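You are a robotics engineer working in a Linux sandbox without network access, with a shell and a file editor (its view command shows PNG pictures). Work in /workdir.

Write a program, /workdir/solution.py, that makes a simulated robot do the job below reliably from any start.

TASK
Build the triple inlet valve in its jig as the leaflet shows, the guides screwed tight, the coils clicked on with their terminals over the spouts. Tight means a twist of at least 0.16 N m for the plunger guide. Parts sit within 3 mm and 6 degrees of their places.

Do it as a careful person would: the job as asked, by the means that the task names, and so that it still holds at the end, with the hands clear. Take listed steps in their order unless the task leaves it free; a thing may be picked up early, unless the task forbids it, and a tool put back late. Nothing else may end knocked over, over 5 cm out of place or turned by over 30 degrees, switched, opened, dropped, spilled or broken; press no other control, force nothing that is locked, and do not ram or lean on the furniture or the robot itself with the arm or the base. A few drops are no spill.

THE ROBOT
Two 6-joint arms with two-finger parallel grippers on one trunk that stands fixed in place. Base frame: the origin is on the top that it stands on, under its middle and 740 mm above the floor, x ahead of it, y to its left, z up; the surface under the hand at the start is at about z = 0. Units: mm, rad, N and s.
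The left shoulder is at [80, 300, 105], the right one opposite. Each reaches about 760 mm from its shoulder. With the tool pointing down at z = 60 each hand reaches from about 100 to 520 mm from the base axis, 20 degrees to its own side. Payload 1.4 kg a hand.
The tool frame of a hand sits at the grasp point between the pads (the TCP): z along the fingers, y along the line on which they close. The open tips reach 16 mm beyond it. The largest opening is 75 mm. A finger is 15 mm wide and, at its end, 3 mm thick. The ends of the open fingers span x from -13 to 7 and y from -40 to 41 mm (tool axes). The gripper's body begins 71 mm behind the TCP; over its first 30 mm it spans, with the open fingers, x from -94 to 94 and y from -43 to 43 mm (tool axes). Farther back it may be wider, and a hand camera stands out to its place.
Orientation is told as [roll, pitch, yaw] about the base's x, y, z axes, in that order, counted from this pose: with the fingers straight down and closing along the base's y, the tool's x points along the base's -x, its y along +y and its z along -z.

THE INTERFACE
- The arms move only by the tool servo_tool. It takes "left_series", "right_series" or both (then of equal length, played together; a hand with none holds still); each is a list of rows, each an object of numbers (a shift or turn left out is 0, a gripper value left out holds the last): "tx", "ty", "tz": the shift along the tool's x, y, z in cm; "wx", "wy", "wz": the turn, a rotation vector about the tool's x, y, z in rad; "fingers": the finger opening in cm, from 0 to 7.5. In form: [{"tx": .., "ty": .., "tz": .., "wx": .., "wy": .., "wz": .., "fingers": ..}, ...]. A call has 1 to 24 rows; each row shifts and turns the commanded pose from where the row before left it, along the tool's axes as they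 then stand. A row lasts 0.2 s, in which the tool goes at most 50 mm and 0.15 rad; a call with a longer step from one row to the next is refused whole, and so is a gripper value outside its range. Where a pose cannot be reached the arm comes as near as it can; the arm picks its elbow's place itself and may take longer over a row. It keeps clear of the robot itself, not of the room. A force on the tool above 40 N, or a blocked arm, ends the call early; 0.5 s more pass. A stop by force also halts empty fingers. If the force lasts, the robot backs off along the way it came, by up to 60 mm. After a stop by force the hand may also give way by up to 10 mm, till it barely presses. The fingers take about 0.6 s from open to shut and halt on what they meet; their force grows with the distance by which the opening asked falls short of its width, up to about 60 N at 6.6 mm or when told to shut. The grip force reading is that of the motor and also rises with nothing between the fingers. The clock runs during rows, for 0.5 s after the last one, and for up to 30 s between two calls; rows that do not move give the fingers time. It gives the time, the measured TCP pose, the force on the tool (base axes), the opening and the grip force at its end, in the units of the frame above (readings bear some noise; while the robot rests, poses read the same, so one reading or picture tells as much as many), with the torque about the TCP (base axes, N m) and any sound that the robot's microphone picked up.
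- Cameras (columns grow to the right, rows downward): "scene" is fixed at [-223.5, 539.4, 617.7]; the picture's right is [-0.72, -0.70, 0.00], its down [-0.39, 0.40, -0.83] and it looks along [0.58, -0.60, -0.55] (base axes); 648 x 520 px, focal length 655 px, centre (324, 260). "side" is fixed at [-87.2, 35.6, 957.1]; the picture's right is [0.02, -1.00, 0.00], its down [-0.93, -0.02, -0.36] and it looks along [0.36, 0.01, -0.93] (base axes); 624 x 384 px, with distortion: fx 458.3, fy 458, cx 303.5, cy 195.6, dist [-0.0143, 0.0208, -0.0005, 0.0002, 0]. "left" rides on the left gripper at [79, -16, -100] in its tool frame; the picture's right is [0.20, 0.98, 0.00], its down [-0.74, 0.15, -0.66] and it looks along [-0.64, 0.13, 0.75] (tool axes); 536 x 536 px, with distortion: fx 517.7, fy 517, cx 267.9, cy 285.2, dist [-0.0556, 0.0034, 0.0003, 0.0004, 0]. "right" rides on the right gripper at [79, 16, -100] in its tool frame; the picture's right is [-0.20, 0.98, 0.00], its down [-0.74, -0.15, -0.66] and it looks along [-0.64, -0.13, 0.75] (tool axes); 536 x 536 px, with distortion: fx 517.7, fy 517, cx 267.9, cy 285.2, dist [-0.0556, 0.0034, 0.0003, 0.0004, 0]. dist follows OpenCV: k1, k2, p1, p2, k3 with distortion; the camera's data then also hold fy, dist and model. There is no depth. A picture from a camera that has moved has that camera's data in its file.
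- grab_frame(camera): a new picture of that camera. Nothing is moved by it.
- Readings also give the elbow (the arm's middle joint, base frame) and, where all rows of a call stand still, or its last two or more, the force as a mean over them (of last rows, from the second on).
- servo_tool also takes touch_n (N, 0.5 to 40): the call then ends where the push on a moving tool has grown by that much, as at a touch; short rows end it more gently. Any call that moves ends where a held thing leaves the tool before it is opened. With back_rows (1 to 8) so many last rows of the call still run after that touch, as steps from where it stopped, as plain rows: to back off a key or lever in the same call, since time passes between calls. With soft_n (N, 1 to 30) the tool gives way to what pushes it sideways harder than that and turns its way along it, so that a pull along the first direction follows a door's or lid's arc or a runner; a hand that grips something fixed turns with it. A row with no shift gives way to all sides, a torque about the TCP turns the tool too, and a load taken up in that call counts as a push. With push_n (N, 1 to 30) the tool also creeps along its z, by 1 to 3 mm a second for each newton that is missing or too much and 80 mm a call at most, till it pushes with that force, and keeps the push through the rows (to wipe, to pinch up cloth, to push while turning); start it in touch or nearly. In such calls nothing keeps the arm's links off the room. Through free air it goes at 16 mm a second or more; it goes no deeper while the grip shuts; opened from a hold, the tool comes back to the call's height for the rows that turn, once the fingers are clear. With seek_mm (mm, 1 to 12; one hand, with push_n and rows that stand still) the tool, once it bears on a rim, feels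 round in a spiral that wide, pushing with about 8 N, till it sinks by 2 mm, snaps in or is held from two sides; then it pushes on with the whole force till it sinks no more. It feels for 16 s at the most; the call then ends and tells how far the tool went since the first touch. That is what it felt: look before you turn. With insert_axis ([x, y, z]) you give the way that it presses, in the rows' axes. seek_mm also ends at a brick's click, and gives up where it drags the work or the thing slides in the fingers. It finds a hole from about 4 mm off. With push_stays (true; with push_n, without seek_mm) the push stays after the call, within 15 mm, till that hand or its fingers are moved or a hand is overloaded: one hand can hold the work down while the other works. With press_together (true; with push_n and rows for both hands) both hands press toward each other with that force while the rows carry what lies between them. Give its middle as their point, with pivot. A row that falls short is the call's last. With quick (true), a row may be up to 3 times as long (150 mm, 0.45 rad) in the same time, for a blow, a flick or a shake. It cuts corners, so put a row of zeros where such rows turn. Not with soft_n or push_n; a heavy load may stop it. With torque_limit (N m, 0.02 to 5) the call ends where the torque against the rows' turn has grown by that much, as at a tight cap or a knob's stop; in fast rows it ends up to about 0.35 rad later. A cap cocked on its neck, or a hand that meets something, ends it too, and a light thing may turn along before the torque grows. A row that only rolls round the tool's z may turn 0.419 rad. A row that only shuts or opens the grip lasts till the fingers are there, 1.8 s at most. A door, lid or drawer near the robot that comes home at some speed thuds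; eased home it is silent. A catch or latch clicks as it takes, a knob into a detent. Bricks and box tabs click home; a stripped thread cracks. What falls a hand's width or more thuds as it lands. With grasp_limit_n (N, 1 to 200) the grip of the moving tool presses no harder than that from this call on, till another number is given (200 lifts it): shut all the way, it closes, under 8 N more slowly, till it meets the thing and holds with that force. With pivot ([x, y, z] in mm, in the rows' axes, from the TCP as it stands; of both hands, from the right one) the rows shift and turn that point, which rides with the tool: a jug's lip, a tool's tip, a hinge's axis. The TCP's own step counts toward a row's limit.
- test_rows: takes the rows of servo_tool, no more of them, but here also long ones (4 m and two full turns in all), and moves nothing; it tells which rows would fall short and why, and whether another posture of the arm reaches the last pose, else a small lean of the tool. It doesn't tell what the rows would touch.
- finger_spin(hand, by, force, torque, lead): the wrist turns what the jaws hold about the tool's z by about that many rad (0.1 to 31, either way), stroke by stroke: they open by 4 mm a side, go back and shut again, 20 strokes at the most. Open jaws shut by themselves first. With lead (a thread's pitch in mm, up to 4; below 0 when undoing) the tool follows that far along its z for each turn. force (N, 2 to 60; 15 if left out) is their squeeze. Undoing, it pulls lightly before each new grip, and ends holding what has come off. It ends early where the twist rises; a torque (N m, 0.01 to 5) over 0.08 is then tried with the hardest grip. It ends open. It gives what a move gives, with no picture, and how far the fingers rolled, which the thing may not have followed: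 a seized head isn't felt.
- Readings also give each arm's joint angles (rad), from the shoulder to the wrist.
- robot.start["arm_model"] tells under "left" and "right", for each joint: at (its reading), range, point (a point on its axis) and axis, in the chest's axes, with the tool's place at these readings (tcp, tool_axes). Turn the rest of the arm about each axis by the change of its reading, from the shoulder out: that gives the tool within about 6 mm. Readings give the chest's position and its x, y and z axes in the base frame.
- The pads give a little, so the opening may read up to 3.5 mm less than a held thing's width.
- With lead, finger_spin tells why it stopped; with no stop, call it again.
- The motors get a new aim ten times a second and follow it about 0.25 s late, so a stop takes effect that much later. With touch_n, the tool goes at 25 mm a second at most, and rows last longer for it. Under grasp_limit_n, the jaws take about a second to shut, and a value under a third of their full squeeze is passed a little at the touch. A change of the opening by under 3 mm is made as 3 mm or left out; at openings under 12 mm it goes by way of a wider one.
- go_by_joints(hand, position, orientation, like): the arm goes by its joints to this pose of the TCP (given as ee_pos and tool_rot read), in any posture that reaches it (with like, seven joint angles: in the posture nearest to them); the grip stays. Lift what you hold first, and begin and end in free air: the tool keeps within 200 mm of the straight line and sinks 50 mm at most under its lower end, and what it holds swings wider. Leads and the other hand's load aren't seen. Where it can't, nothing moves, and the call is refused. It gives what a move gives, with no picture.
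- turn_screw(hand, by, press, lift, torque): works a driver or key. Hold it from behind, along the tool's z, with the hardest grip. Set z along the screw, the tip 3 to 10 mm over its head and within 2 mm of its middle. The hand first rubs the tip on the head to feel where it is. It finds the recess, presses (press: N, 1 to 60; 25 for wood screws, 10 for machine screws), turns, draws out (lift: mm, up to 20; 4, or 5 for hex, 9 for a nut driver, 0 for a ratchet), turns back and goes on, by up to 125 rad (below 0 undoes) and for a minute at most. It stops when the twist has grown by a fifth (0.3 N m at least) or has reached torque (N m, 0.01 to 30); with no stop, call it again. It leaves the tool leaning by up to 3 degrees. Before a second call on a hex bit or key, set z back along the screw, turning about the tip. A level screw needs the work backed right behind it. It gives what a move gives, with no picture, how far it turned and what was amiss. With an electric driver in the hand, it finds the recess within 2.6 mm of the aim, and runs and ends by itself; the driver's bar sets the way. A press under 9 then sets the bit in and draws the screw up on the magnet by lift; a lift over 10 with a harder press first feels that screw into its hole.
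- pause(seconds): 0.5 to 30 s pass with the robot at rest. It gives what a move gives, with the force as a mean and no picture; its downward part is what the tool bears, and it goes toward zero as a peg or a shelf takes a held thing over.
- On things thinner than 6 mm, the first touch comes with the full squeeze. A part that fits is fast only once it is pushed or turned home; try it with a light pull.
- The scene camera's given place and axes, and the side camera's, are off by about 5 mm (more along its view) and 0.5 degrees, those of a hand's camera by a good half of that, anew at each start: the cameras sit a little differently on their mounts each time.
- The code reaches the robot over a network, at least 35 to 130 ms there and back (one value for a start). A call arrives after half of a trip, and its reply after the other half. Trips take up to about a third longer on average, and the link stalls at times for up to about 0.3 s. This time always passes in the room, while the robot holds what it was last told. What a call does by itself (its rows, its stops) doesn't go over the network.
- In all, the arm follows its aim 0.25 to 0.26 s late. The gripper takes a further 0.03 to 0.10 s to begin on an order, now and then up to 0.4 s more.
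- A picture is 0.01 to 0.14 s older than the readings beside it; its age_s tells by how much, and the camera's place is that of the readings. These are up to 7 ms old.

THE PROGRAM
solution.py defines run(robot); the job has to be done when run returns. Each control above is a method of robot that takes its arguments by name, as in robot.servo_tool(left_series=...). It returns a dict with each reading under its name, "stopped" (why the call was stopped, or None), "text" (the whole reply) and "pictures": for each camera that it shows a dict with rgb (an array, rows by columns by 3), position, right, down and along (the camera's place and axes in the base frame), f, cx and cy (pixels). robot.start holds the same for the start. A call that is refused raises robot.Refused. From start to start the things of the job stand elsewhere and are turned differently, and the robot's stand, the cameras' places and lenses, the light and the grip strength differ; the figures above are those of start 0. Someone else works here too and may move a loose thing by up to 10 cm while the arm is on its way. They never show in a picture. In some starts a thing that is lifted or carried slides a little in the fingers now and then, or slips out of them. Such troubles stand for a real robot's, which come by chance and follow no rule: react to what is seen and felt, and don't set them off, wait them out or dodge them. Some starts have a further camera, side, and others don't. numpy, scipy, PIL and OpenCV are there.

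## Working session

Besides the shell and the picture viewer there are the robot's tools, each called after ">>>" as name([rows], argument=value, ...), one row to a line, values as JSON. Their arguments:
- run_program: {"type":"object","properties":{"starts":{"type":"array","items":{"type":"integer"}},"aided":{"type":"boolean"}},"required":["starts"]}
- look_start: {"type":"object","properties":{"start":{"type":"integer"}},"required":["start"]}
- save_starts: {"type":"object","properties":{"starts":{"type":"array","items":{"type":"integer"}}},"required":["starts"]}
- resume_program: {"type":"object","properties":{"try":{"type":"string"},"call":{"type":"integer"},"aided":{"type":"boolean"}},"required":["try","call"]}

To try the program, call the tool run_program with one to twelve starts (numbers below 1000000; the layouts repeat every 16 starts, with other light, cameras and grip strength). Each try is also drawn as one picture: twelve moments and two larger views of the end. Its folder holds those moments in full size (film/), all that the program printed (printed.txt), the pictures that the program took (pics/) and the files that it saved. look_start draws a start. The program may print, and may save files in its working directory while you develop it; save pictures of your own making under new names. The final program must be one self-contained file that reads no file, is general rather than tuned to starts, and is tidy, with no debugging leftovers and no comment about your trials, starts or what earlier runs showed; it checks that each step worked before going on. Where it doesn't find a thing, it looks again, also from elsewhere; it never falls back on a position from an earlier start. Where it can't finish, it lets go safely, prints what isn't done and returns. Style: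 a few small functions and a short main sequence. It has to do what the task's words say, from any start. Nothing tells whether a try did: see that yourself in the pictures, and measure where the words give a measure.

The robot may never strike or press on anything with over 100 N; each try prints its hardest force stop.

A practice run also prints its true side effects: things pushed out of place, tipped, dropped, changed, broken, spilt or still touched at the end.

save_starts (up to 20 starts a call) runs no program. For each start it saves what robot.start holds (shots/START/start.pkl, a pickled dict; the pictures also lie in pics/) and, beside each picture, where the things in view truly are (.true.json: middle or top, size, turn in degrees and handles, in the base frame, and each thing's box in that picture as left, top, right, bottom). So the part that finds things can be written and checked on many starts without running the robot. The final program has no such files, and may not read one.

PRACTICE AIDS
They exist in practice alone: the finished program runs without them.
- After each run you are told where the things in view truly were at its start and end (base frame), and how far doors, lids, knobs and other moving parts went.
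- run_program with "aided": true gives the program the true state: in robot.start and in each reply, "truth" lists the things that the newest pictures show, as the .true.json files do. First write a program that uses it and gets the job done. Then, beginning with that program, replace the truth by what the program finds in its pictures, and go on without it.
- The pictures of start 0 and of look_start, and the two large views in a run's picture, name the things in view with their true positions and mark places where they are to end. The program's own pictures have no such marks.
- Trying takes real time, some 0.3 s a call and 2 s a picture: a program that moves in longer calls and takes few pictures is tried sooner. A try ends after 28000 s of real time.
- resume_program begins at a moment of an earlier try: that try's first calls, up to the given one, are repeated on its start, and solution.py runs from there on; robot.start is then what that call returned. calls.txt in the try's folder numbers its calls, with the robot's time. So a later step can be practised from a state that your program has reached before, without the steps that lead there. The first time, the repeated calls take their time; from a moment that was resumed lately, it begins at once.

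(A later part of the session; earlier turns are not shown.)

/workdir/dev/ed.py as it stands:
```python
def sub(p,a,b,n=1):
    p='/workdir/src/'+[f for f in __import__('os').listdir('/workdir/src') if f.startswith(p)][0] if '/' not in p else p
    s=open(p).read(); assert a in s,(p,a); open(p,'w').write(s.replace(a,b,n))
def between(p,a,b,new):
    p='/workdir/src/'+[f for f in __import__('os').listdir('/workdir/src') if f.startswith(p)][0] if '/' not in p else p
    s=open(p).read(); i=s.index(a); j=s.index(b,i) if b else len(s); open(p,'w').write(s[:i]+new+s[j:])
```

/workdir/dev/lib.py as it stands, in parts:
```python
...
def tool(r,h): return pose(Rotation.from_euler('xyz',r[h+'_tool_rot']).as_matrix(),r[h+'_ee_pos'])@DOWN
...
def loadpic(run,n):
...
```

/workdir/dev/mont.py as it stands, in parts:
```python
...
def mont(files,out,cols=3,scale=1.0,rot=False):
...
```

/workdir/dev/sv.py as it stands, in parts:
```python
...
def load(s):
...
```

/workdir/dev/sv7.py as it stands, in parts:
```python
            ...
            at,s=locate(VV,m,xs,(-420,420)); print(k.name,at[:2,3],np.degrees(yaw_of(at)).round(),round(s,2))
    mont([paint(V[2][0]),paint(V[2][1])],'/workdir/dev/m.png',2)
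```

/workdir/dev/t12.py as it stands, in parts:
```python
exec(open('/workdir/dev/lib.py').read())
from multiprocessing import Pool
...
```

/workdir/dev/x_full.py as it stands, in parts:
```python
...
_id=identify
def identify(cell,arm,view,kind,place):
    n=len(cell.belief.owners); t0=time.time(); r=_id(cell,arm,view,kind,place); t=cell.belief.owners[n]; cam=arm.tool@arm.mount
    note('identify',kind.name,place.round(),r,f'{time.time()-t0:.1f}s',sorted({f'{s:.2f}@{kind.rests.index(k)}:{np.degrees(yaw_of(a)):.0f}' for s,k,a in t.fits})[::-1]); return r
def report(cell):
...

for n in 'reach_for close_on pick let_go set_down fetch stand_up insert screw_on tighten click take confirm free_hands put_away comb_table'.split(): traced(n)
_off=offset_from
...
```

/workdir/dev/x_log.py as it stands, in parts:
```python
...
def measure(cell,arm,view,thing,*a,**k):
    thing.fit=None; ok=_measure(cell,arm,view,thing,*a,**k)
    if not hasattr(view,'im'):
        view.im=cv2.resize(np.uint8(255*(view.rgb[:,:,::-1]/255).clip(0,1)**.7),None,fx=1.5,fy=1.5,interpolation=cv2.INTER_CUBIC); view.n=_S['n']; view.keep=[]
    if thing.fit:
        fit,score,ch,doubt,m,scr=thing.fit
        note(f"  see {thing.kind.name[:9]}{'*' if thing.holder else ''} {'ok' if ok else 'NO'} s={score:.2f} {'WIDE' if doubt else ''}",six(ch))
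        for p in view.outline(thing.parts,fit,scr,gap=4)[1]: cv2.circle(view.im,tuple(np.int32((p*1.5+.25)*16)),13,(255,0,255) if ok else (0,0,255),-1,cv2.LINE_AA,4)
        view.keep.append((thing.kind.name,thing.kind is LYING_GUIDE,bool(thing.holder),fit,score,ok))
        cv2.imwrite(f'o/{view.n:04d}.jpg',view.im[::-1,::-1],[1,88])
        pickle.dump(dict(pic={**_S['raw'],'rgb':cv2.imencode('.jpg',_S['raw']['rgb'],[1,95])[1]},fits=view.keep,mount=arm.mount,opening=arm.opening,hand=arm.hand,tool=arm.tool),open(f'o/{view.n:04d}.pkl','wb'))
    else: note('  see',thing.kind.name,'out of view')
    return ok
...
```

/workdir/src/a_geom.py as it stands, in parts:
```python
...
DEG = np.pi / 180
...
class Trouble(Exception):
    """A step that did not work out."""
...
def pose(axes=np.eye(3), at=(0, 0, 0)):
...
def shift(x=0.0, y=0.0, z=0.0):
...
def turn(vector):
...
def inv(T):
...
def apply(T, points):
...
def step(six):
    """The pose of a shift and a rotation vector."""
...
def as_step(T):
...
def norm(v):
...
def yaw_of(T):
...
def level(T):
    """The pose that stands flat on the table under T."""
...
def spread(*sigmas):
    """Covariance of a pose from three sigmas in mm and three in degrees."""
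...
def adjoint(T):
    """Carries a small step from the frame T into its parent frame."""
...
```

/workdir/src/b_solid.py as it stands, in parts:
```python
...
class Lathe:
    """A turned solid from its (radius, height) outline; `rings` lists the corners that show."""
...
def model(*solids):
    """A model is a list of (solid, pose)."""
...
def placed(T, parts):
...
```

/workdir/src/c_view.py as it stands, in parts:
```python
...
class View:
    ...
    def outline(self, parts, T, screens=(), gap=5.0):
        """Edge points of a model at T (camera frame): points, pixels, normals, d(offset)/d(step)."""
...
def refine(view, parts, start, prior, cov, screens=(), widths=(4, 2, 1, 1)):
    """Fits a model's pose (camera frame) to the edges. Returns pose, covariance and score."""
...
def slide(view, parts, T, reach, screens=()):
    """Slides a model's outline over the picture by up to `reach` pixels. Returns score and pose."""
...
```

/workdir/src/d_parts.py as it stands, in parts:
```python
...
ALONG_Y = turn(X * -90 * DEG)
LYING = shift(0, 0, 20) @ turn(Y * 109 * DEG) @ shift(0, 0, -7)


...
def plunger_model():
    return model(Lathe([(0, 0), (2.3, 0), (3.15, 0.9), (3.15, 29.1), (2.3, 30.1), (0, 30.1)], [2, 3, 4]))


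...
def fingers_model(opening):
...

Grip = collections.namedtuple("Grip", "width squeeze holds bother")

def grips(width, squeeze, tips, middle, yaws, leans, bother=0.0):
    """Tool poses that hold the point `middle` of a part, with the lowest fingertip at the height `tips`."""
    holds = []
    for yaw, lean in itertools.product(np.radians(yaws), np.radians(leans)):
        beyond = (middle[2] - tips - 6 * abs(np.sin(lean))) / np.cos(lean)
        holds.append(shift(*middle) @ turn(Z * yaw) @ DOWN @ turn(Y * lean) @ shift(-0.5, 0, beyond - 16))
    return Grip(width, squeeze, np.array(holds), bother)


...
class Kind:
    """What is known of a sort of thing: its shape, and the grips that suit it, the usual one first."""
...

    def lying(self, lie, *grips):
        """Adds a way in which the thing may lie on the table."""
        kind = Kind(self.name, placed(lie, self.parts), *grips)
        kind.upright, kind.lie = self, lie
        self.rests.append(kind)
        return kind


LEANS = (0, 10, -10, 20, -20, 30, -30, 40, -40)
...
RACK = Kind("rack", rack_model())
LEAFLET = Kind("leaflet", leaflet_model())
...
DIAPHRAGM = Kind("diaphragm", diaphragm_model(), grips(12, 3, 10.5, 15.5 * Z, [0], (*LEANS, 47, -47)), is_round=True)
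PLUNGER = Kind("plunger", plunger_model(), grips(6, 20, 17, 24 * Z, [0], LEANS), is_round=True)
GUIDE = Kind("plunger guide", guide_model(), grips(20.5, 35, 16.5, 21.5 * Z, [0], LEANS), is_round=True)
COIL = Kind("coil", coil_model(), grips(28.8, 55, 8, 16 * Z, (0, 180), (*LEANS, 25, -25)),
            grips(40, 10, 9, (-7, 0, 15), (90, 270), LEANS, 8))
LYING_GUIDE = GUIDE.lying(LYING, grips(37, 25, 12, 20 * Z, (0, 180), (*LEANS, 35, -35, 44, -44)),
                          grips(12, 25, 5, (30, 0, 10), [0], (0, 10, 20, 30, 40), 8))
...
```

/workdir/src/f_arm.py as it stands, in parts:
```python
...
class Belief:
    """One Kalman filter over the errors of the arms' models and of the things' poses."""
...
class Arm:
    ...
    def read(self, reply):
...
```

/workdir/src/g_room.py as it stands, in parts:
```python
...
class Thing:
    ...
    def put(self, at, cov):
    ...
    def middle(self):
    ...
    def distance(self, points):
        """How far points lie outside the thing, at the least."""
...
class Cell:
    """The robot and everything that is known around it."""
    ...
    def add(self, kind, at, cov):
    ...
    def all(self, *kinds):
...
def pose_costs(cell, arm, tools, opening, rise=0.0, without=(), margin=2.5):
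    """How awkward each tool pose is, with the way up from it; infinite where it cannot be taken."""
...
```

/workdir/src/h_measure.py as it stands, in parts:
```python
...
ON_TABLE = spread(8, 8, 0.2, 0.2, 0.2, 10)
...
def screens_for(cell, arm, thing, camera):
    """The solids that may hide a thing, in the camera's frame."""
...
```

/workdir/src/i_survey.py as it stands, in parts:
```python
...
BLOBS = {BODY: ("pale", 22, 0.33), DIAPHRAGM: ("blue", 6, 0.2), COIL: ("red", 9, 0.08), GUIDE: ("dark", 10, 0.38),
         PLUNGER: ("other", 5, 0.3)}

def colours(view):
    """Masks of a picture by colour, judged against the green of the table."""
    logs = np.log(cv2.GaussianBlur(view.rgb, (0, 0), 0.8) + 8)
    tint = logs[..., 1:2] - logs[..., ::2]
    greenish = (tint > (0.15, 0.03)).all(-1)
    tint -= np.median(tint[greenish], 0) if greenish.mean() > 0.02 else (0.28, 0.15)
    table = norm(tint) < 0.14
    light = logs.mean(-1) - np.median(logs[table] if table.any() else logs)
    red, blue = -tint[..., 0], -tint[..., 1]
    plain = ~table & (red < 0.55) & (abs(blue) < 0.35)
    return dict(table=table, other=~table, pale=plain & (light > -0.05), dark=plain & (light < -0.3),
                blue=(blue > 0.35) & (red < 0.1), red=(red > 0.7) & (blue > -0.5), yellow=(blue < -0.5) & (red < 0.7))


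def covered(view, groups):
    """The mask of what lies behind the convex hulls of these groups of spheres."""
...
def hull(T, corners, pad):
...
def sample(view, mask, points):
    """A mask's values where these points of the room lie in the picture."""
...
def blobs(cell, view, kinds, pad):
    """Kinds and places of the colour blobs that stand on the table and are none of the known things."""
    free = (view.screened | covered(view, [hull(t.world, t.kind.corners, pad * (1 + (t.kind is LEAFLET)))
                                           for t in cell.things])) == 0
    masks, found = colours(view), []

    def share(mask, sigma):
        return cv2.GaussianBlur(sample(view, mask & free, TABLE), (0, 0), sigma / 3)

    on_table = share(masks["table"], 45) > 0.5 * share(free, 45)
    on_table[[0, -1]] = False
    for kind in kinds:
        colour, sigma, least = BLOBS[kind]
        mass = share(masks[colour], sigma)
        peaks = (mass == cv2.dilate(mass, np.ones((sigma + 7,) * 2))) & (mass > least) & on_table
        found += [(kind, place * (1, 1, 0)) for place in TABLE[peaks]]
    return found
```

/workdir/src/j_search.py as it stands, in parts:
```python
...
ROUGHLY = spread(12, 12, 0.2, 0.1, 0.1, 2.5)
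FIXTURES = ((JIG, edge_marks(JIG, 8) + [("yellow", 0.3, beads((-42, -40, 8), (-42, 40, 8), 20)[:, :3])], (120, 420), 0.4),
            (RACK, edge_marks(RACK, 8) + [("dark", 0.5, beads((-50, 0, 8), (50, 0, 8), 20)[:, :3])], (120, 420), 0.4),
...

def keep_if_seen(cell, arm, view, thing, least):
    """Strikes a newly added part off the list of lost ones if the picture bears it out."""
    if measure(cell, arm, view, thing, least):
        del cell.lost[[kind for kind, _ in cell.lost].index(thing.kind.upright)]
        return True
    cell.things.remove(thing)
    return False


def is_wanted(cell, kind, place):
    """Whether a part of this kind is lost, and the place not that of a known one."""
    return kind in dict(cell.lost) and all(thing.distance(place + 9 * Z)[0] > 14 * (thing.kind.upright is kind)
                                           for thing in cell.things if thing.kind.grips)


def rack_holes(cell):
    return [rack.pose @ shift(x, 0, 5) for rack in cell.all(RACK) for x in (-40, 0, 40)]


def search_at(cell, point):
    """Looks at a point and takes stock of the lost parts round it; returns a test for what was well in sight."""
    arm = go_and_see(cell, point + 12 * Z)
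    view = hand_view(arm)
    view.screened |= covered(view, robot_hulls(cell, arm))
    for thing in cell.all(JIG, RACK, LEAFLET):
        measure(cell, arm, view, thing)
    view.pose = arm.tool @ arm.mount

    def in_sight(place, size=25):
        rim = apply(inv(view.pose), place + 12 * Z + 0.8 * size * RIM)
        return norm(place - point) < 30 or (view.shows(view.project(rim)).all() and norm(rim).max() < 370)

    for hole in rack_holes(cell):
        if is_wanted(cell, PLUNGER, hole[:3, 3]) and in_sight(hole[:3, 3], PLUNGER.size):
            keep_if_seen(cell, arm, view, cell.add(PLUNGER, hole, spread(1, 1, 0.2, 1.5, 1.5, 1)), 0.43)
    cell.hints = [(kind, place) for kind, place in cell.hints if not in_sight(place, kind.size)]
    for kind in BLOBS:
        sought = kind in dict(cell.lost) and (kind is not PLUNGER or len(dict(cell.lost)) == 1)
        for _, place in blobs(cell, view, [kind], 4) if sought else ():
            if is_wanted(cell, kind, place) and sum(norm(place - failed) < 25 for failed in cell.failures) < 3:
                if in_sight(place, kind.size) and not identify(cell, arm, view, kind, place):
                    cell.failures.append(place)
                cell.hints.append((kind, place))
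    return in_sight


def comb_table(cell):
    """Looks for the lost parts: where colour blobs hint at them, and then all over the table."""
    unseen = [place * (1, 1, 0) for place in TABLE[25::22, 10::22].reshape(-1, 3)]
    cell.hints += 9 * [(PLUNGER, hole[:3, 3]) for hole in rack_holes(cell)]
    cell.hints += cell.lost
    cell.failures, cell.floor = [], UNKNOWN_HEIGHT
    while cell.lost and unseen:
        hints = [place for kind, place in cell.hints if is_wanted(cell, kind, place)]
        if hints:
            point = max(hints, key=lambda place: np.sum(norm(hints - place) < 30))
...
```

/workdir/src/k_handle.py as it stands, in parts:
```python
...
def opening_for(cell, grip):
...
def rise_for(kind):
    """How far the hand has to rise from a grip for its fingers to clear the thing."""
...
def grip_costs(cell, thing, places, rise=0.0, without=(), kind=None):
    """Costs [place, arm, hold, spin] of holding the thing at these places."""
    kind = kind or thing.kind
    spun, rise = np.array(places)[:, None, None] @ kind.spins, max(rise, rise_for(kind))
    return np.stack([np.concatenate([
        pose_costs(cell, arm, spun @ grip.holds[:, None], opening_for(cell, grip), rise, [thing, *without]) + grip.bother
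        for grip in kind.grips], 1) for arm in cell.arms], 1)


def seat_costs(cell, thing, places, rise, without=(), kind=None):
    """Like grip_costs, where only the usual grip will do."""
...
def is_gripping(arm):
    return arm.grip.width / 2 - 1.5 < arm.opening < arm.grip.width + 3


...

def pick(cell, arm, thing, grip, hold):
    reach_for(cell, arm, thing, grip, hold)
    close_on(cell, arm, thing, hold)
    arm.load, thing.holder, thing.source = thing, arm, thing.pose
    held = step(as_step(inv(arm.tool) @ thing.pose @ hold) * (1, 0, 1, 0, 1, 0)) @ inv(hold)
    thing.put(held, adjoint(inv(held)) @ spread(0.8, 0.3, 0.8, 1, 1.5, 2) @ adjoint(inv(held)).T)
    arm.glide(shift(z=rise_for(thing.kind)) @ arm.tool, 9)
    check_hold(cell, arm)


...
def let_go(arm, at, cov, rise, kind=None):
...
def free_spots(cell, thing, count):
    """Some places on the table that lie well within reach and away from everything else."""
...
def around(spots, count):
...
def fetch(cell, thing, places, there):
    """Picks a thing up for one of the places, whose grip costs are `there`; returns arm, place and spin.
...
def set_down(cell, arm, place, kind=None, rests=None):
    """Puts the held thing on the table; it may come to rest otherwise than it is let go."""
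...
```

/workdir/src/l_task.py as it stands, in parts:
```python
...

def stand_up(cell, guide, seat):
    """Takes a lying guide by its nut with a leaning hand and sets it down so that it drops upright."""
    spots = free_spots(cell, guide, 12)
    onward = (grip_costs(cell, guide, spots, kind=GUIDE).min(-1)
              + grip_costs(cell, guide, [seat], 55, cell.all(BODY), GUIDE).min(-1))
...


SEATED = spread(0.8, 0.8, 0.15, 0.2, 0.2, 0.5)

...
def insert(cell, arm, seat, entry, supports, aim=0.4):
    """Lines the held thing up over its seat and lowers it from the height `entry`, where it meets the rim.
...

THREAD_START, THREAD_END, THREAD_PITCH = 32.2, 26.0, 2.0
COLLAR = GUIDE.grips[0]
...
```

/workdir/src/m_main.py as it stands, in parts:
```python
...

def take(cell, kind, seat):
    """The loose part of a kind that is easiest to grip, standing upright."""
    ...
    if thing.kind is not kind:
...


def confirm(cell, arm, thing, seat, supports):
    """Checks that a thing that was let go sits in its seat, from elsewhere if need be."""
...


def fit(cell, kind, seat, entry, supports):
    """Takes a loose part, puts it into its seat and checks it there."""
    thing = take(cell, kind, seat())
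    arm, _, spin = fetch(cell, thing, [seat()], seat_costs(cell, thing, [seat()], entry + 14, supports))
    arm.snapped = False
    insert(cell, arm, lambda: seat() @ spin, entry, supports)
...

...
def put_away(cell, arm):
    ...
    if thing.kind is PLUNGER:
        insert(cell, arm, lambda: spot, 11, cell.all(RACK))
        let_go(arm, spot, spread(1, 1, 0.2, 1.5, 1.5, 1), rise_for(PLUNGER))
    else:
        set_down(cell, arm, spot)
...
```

```bash
cd /workdir && cat > /tmp/e.py <<'E'
exec(open('/workdir/dev/ed.py').read())
sub('d_','''LYING = shift(0, 0, 20) @ turn(Y * 109 * DEG) @ shift(0, 0, -7)
''','')
sub('d_','''    return model(Lathe([(0, 0), (2.3, 0), (3.15, 0.9), (3.15, 29.1), (2.3, 30.1), (0, 30.1)], [2, 3, 4]))''',
'''    """The lower end is black."""
    return model(Lathe([(0, 0), (2.3, 0), (3.15, 0.9), (3.15, 29.1), (2.3, 30.1), (0, 30.1)], [2, 3, 4]))''')
sub('d_','"width squeeze holds bother"','"width squeeze holds bother margin"')
sub('d_','return Grip(width, squeeze, np.array(holds), bother)','return Grip(width, squeeze, np.array(holds), bother, min(2.5, tips - 2))')
between('d_','    def lying(self','LEANS = ','''    def lying(self, tilt, along, height, *grips, spin=0):
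        """Adds a way of lying: tipped toward x, with the point `along` its axis at this height over the origin."""
        lie = shift(z=height) @ turn(Y * tilt * DEG) @ turn(Z * spin * DEG) @ shift(z=-along)
        kind = Kind(self.name, placed(lie, self.parts), *grips)
        kind.upright, kind.lie = self, lie
        self.rests.append(kind)
        return kind


''')
between('d_','LYING_GUIDE =',None,'''STEEP = (*LEANS, 35, -35, 44, -44)
LYING_GUIDE = GUIDE.lying(109, 7, 20, grips(37, 25, 12, 20 * Z, (0, 180), STEEP),
                          grips(12, 25, 5, (30, 0, 10), [0], (0, 10, 20, 30, 40), 8))
LYING_PLUNGER = PLUNGER.lying(90, 16, 3.15, grips(6, 20, 0.4, 3.15 * Z, (0, 180), (*STEEP, 48, -48)))
DIAPHRAGM.lying(108, 11, 8.1, grips(12, 3, 3, 8.1 * Z, (0, 180), STEEP))
COIL.lying(90, 12, 13.1, grips(28.8, 40, 5, 13 * Z, (0, 180), STEEP))
COIL.lying(90, 12, 14.4, grips(40, 10, 6, (0, -7, 14.4), (0, 180), STEEP), spin=90)
COIL.lying(90, 12, 14.4, grips(40, 10, 6, (0, 7, 14.4), (0, 180), STEEP), spin=-90)

''')
sub('k_','''        pose_costs(cell, arm, spun @ grip.holds[:, None], opening_for(cell, grip), rise, [thing, *without]) + grip.bother
        for grip in kind.grips], 1)''','''        pose_costs(cell, arm, spun @ grip.holds[:, None], opening_for(cell, grip), rise, [thing, *without], grip.margin)
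        + grip.bother for grip in kind.grips], 1)''')
sub('k_','arm.grip.width / 2 - 1.5 <','arm.grip.width / 3 - 0.5 <')
sub('k_','''    held = step(as_step(inv(arm.tool) @ thing.pose @ hold) * (1, 0, 1, 0, 1, 0)) @ inv(hold)
    thing.put(held, adjoint(inv(held)) @ spread(0.8, 0.3, 0.8, 1, 1.5, 2) @ adjoint(inv(held)).T)
''','''    put_in_hand(thing, step(as_step(inv(arm.tool) @ thing.pose @ hold) * (1, 0, 1, 0, 1, 0)) @ inv(hold))
''')
sub('k_','def pick(','''def put_in_hand(thing, held):
    thing.put(held, adjoint(inv(held)) @ spread(0.8, 0.3, 0.8, 1, 1.5, 2) @ adjoint(inv(held)).T)


def pick(''')
# search
sub('i_','''    free = (view.screened | covered(view, [hull(t.world, t.kind.corners, pad * (1 + (t.kind is LEAFLET)))
                                           for t in cell.things])) == 0
    masks, found = colours(view), []
''','''    def behind(things):
        return covered(view, [hull(t.world, t.kind.corners, pad * (1 + (t.kind is LEAFLET))) for t in things]) > 0

    free = (view.screened == 0) & ~behind(t for t in cell.things if t.kind is not RACK)
    masks, found, rack = colours(view), [], behind(cell.all(RACK))
    masks["dark"] &= ~rack
    masks["other"] &= ~rack | masks["light"]
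''')
sub('i_','return dict(table=table, other=~table, pale=','return dict(table=table, other=~table, light=light > 0, pale=')
sub('i_','PLUNGER: ("other", 5, 0.3)','PLUNGER: ("other", 4, 0.17)')
between('j_','def identify(','def keep_if_seen','''def rack_holes(cell):
    return [rack.pose @ shift(x, 0, 5) for rack in cell.all(RACK) for x in (-40, 0, 40)]


def flat_poses(cell, rest, place):
    """The poses in which a part may rest near a place, on the table or on the rack."""
    floors = [0] + [RACK.height for rack in cell.all(RACK) if rack.distance(place)[0] < 10]
    return [shift(*place[:2], z) @ turn(Z * yaw * DEG) @ shift(*-rest.middle[:2])
            for z in floors for yaw in np.arange(0, 360, 360 if rest.is_round else 7.5)]


def askew_poses(cell, rest, at):
    """The like for a part that leans on something, or a plunger that sticks in a hole's mouth."""
    holes = [hole for hole in rack_holes(cell) if rest.upright is PLUNGER and norm((hole - at)[:2, 3]) < 30]
    return ([(rest, at @ shift(z=2) @ turn(Y * tilt * DEG)) for tilt in (-10, 0, 10)]
            + [(PLUNGER, hole @ shift(z=6) @ spin @ turn(Y * 20 * DEG)) for hole in holes for spin in PLUNGER.spins[::2]])


def identify(cell, arm, view, kind, place):
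    """Tries the ways in which a part may lie near a place, and keeps the best if it fits the picture."""
    thing, camera = cell.add(kind, shift(*place), ON_TABLE), view.pose
    screens = screens_for(cell, arm, thing, camera)
    reach = (12 + kind.size / 4) * view.K[0, 0] / norm(place - camera[:3, 3])

    def slid(rest, at):
        return slide(view, rest.parts, inv(camera) @ at, reach, screens)

    def tried(rest, at, cov=None):
        fit, _, score = refine(view, rest.parts, slid(rest, at)[1], inv(camera) @ at,
                               spread(15, 15, 1.5, 0.7, 0.7, 10) if cov is None else cov, screens, (4, 3, 2, 1, 1))
        if rest is LYING_PLUNGER:
            tip, top = sample(view, view.rgb.mean(2), apply(camera @ fit @ rest.lie, [1.5 * Z, 27.5 * Z]))
            score *= 1 if tip < 0.8 * top else 0.7
        return score, rest, shift(z=at[2, 3]) @ level(camera @ fit) if cov is None else camera @ fit

    fits = []
    for rest in kind.rests:
        poses = sorted(flat_poses(cell, rest, place), key=lambda at: -slid(rest, at)[0])
        found = [tried(rest, at) for at in poses[:5]]
        flipped = max(found, key=first)[2] @ shift(*rest.middle) @ turn(Z * np.pi) @ shift(*-rest.middle)
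        fits += found + ([] if rest.is_round else [tried(rest, flipped)])
    score, thing.kind, at = max(fits, key=first)
    rivals = [other for other, rest, there in fits if rest is not thing.kind
              or not rest.is_round and abs(yaw_of(inv(at) @ there)) > 0.5]
    thing.fits = fits
    thing.put(at, spread(4, 4, 0.2, 0.2, 0.2, 3))
    askew = max((tried(*one, spread(15, 15, 3, 4, 8, 10)) for one in askew_poses(cell, thing.kind, at)), key=first)
    if askew[0] > score + 0.08:
        thing.kind = askew[1]
        thing.put(askew[2], spread(4, 4, 2, 3, 3, 3))
    return keep_if_seen(cell, arm, view, thing, max(max(rivals, default=0) + 0.05, 0.5 if kind is PLUNGER else 0.42))


''')
sub('j_','''def rack_holes(cell):
    return [rack.pose @ shift(x, 0, 5) for rack in cell.all(RACK) for x in (-40, 0, 40)]


def search_at''','def search_at')
sub('j_','''    return kind in dict(cell.lost) and all(thing.distance(place + 9 * Z)[0] > 14 * (thing.kind.upright is kind)
''','''    apart = 3 if kind is PLUNGER else 14
    return kind in dict(cell.lost) and all(thing.distance(place + 9 * Z)[0] > apart * (thing.kind.upright is kind)
''')
sub('j_','cell.add(PLUNGER, hole, spread(1, 1, 0.2, 1.5, 1.5, 1))','cell.add(PLUNGER, hole, IN_RACK)')
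sub('j_','FIXTURES = ','IN_RACK = spread(1, 1, 0.2, 1.5, 1.5, 1)\nFIXTURES = ')
# task
between('l_','def stand_up(','SEATED =','')
sub('l_','THREAD_START, THREAD_END,','''def into_rack(cell, arm, hole):
    rack = cell.all(RACK)[0]
    offset = inv(rack.pose) @ hole
    insert(cell, arm, lambda: rack.pose @ offset, 11, [rack], 0.6)
    let_go(arm, rack.pose @ offset, IN_RACK, rise_for(PLUNGER))


def rack_up(cell, plunger):
    """Takes a lying plunger with a leaning hand and stands it in a free hole of the rack."""
    others = [t for t in cell.all(PLUNGER, LYING_PLUNGER) if t is not plunger]
    holes = around([hole for hole in rack_holes(cell) if all(t.distance(apply(hole, 14 * Z))[0] > 6 for t in others)], 24)
    if not holes:
        raise Trouble("the rack has no free hole")
    places = np.array(holes) @ inv(LYING_PLUNGER.lie)
    arm, place, _ = fetch(cell, plunger, places, seat_costs(cell, plunger, places, 30))
    plunger.kind, plunger.source = PLUNGER, holes[place]
    put_in_hand(plunger, plunger.pose @ LYING_PLUNGER.lie)
    into_rack(cell, arm, holes[place])


def stand_up(cell, thing, there):
    """Takes a lying part with a leaning hand and sets it down so that it drops upright."""
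    upright, lie, spots = thing.kind.upright, thing.kind.lie, free_spots(cell, thing, 12)
    onward = (grip_costs(cell, thing, spots, kind=upright).min(-1) + there.min(-1)).min((1, 2)).clip(max=60)
    stands, tilts = around(spots, 8), np.radians([14, 24])
    tipped = [shift(z=1 - apply(T, upright.corners)[:, 2].min()) @ T for T in map(turn, np.outer(tilts, lie[1, :3]))]
    places = [stand @ T @ inv(lie) for stand in stands for T in tipped]
    extra = np.add.outer(np.repeat(onward, 8), 8 * tilts).reshape(-1, 1, 1, 1)
    arm, place, _ = fetch(cell, thing, places, seat_costs(cell, thing, places, 55) + extra)
    set_down(cell, arm, places[place], upright, stands[place // len(tilts)])


THREAD_START, THREAD_END,''')
between('m_','def take(','def confirm(','''def easiest(cell, kind):
    """The loose part of a kind that is easiest to grip."""
    loose = [thing for thing in cell.things if thing.kind.upright is kind and not thing.done]
    return min(loose, key=lambda t: grip_costs(cell, t, [t.pose]).min() + cell.dice.uniform(0, 2))


''')
sub('m_','''    thing = take(cell, kind, seat())
    arm, _, spin = fetch(cell, thing, [seat()], seat_costs(cell, thing, [seat()], entry + 14, supports))
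''','''    thing = easiest(cell, kind)
    there = seat_costs(cell, thing, [seat()], entry + 14, supports, kind)
    if thing.kind is LYING_PLUNGER:
        rack_up(cell, thing)
    elif thing.kind is not kind:
        stand_up(cell, thing, there)
    arm, _, spin = fetch(cell, thing, [seat()], there)
''')
sub('m_','''        insert(cell, arm, lambda: spot, 11, cell.all(RACK))
        let_go(arm, spot, spread(1, 1, 0.2, 1.5, 1.5, 1), rise_for(PLUNGER))
''','''        into_rack(cell, arm, spot)
''')
sub('/workdir/dev/x_full.py','click take confirm','click rack_up confirm')
sub('/workdir/dev/x_log.py','view.keep.append((thing.kind.name,thing.kind is LYING_GUIDE,','view.keep.append((thing.kind.name,thing.kind.upright.rests.index(thing.kind),')
E
python3 /tmp/e.py; grep -n 'LYING\b' src/*.py; cat > dev/t13.py <<'E'
exec(open('/workdir/dev/lib.py').read())
import re
# offline identify on drop pictures
def world_from(run,n,start):
    e=loadpic(run,n); st=pickle.load(open(f'/workdir/shots/{start}/start.pkl','rb')) if False else None
    class A: mount=e['mount']; opening=e['opening']; tool=e['tool']; hand='x'; slot=np.arange(30); correct=lambda c:None; sensitivity=lambda:np.zeros((6,30))
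    c=Cell.__new__(Cell); c.belief=Belief(); c.things=[]; c.belief.add(A,np.eye(30)*1e-9); c.lost=[]; v=e['view']; v.pose=A.tool@A.mount
    v.screened|=covered(v,[hull(A.tool@at,s.corners,1.5) for s,at in fingers_model(A.opening)])
    return c,A,v
ims=[]
for run,n,rack in (('033_start1',241,(265,-115)),('033_start12',248,(315,-265)),('033_start13',233,(315,-215)),('033_start7',225,(315,-215)),('033_start7',203,(315,-215))):
    c,A,v=world_from(run,n,0); r=c.add(RACK,shift(*rack),spread(5,5,1,.5,.5,1.5)); ok=measure(c,A,v,r); print(run,'rack',ok,round(r.fit[1],2))
    c.lost=[(PLUNGER,np.zeros(3))]*3
    for h in rack_holes(c):
        t=c.add(PLUNGER,h,IN_RACK); t.fit=[0,0]; print('  hole',keep_if_seen(c,A,v,t,.43),round(t.fit[1],2),end='')
    print()
    for _,p in blobs(c,v,[PLUNGER],4):
        if is_wanted(c,PLUNGER,p) and norm(p[:2]-rack)<75:
            k=len(c.belief.owners); t0=time.time(); ok=identify(c,A,v,PLUNGER,p); t=c.belief.owners[k]
            print('  ',p,ok,f'{time.time()-t0:.1f}s',t.middle,PLUNGER.rests.index(t.kind),'tilt',np.degrees(np.arccos(t.pose[2,2])).round(),round(t.fit[1],2),sorted({f'{s:.2f}@{PLUNGER.rests.index(k)}:{np.degrees(yaw_of(a)):.0f}z{a[2,3]:.0f}' for s,k,a in t.fits})[::-1][:4])
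    im=np.uint8(255*(v.rgb[:,:,::-1]/255).clip(0,1)**.7); im=cv2.resize(im,None,fx=2,fy=2,interpolation=cv2.INTER_CUBIC)
    for t in c.things[1:]:
        for p in v.outline(t.parts,inv(v.pose)@t.pose,gap=4)[1]: cv2.circle(im,tuple(np.int32((p*2+.5)*16)),13,(255,0,255),-1,cv2.LINE_AA,4)
    ims.append(im[::-1,::-1][460:1060,340:740])
mont(ims,'/workdir/dev/m.png',5,.9)
E
python3 dev/t13.py
```

```text
033_start1 rack False 0.5
  hole False 0  hole False 0.17  hole True 0.59
   [ 264. -129.    0.] True 0.6s [ 264.76 -125.95   19.  ] 1 tilt 0.0 0.62 ['0.61@1:-90z16', '0.56@1:-95z0', '0.51@1:-90z0', '0.47@1:-84z0']
   [ 267. -129.    0.] True 0.6s [ 264.74 -125.95   19.  ] 1 tilt 0.0 0.61 ['0.61@1:-90z16', '0.55@1:-90z16', '0.45@1:90z16', '0.43@1:90z16']
033_start12 rack True 0.7
  hole False 0  hole True 0.61  hole False 0.14
   [ 357. -231.    0.] True 0.4s [ 366.43 -221.29    3.15] 1 tilt 0.0 0.53 ['0.53@1:-97z0', '0.52@1:-93z0', '0.44@1:88z0', '0.42@1:84z0']
033_start13 rack False 0.49
  hole False 0.05  hole False 0.06  hole False 0.09
   [ 294. -243.    0.] True 0.6s [ 266.56 -219.83   25.14] 0 tilt 21.0 0.8 ['0.20@0:0z0', '0.00@1:8z0', '0.00@1:16z0', '0.00@1:-179z0']
   [ 294. -222.    0.] True 0.8s [ 295.24 -223.93   18.89] 1 tilt 3.0 0.6 ['0.45@1:171z16', '0.38@1:-3z16', '0.38@1:-2z16', '0.38@1:-177z16']
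   [ 300. -153.    0.] True 0.4s [ 297.27 -160.1     3.15] 1 tilt 0.0 0.59 ['0.42@1:-2z0', '0.41@1:-3z0', '0.41@1:-2z0', '0.39@1:-3z0']
033_start7 rack True 0.59
  hole False 0  hole True 0.54  hole False 0.07
033_start7 rack True 0.67
  hole False 0.43  hole True 0.69  hole False 0
   [ 276. -219.    0.] True 0.6s [ 274.   -220.53   25.08] 0 tilt 10.0 0.88 ['0.54@0:-0z0', '0.48@0:0z16', '0.36@1:47z16', '0.33@1:41z16']
```

View /workdir/dev/m.png

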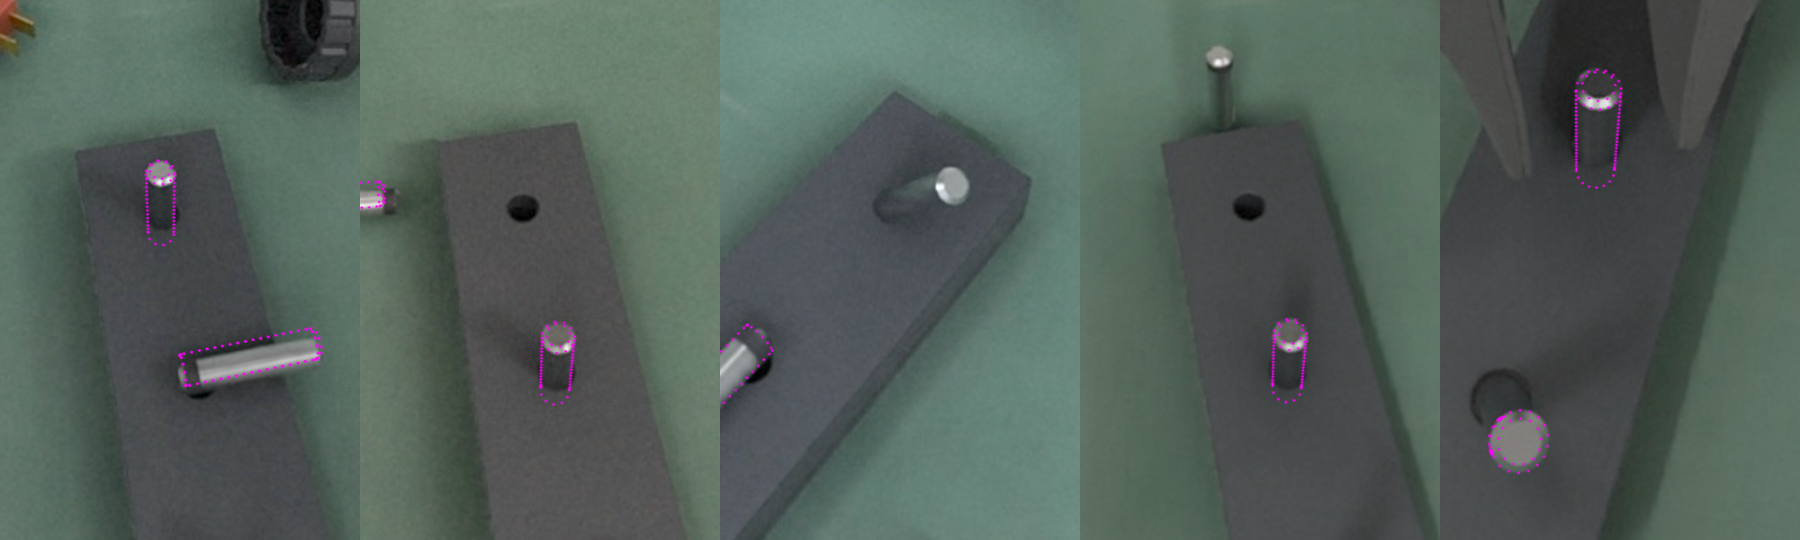

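```bash
cd /workdir && ls && ls runs | tail -8 && wc -l src/* && cat build.py
```

```text
build.py
dev
pics
runs
shots
solution.py
src
start0
031_start67
031_start68
031_start74
031_start88
033_start1
033_start12
033_start13
033_start7
  113 src/a_geom.py
  102 src/b_solid.py
  106 src/c_view.py
  142 src/d_parts.py
   57 src/e_chain.py
  184 src/f_arm.py
  231 src/g_room.py
  133 src/h_measure.py
  109 src/i_survey.py
  160 src/j_search.py
  148 src/k_handle.py
  136 src/l_task.py
  175 src/m_main.py
 1796 total
import sys,glob,base64,zlib
mods=sorted(glob.glob('/workdir/src/[a-z]_*.py'))
s=''.join(open(f).read() for f in mods)
res='RESUME=None\n'
for t in sys.argv[1:]:
    if '@' in t:
        r,n=t.split('@'); d=glob.glob(f'/workdir/runs/{r}*')[0]
        res=f"RESUME=({base64.b64encode(zlib.compress(open(f'{d}/state_{n}.pkl','rb').read()))!r},{n})\n"
    else: s+='\n\n'+open(f'/workdir/dev/{t}.py').read()
if sys.argv[1:]: s+='\n'+res
open('/workdir/solution.py','w').write(s.rstrip('\n')+'\n')
compile(s,'solution.py','exec'); print(len(s.split('\n')),'lines')
```

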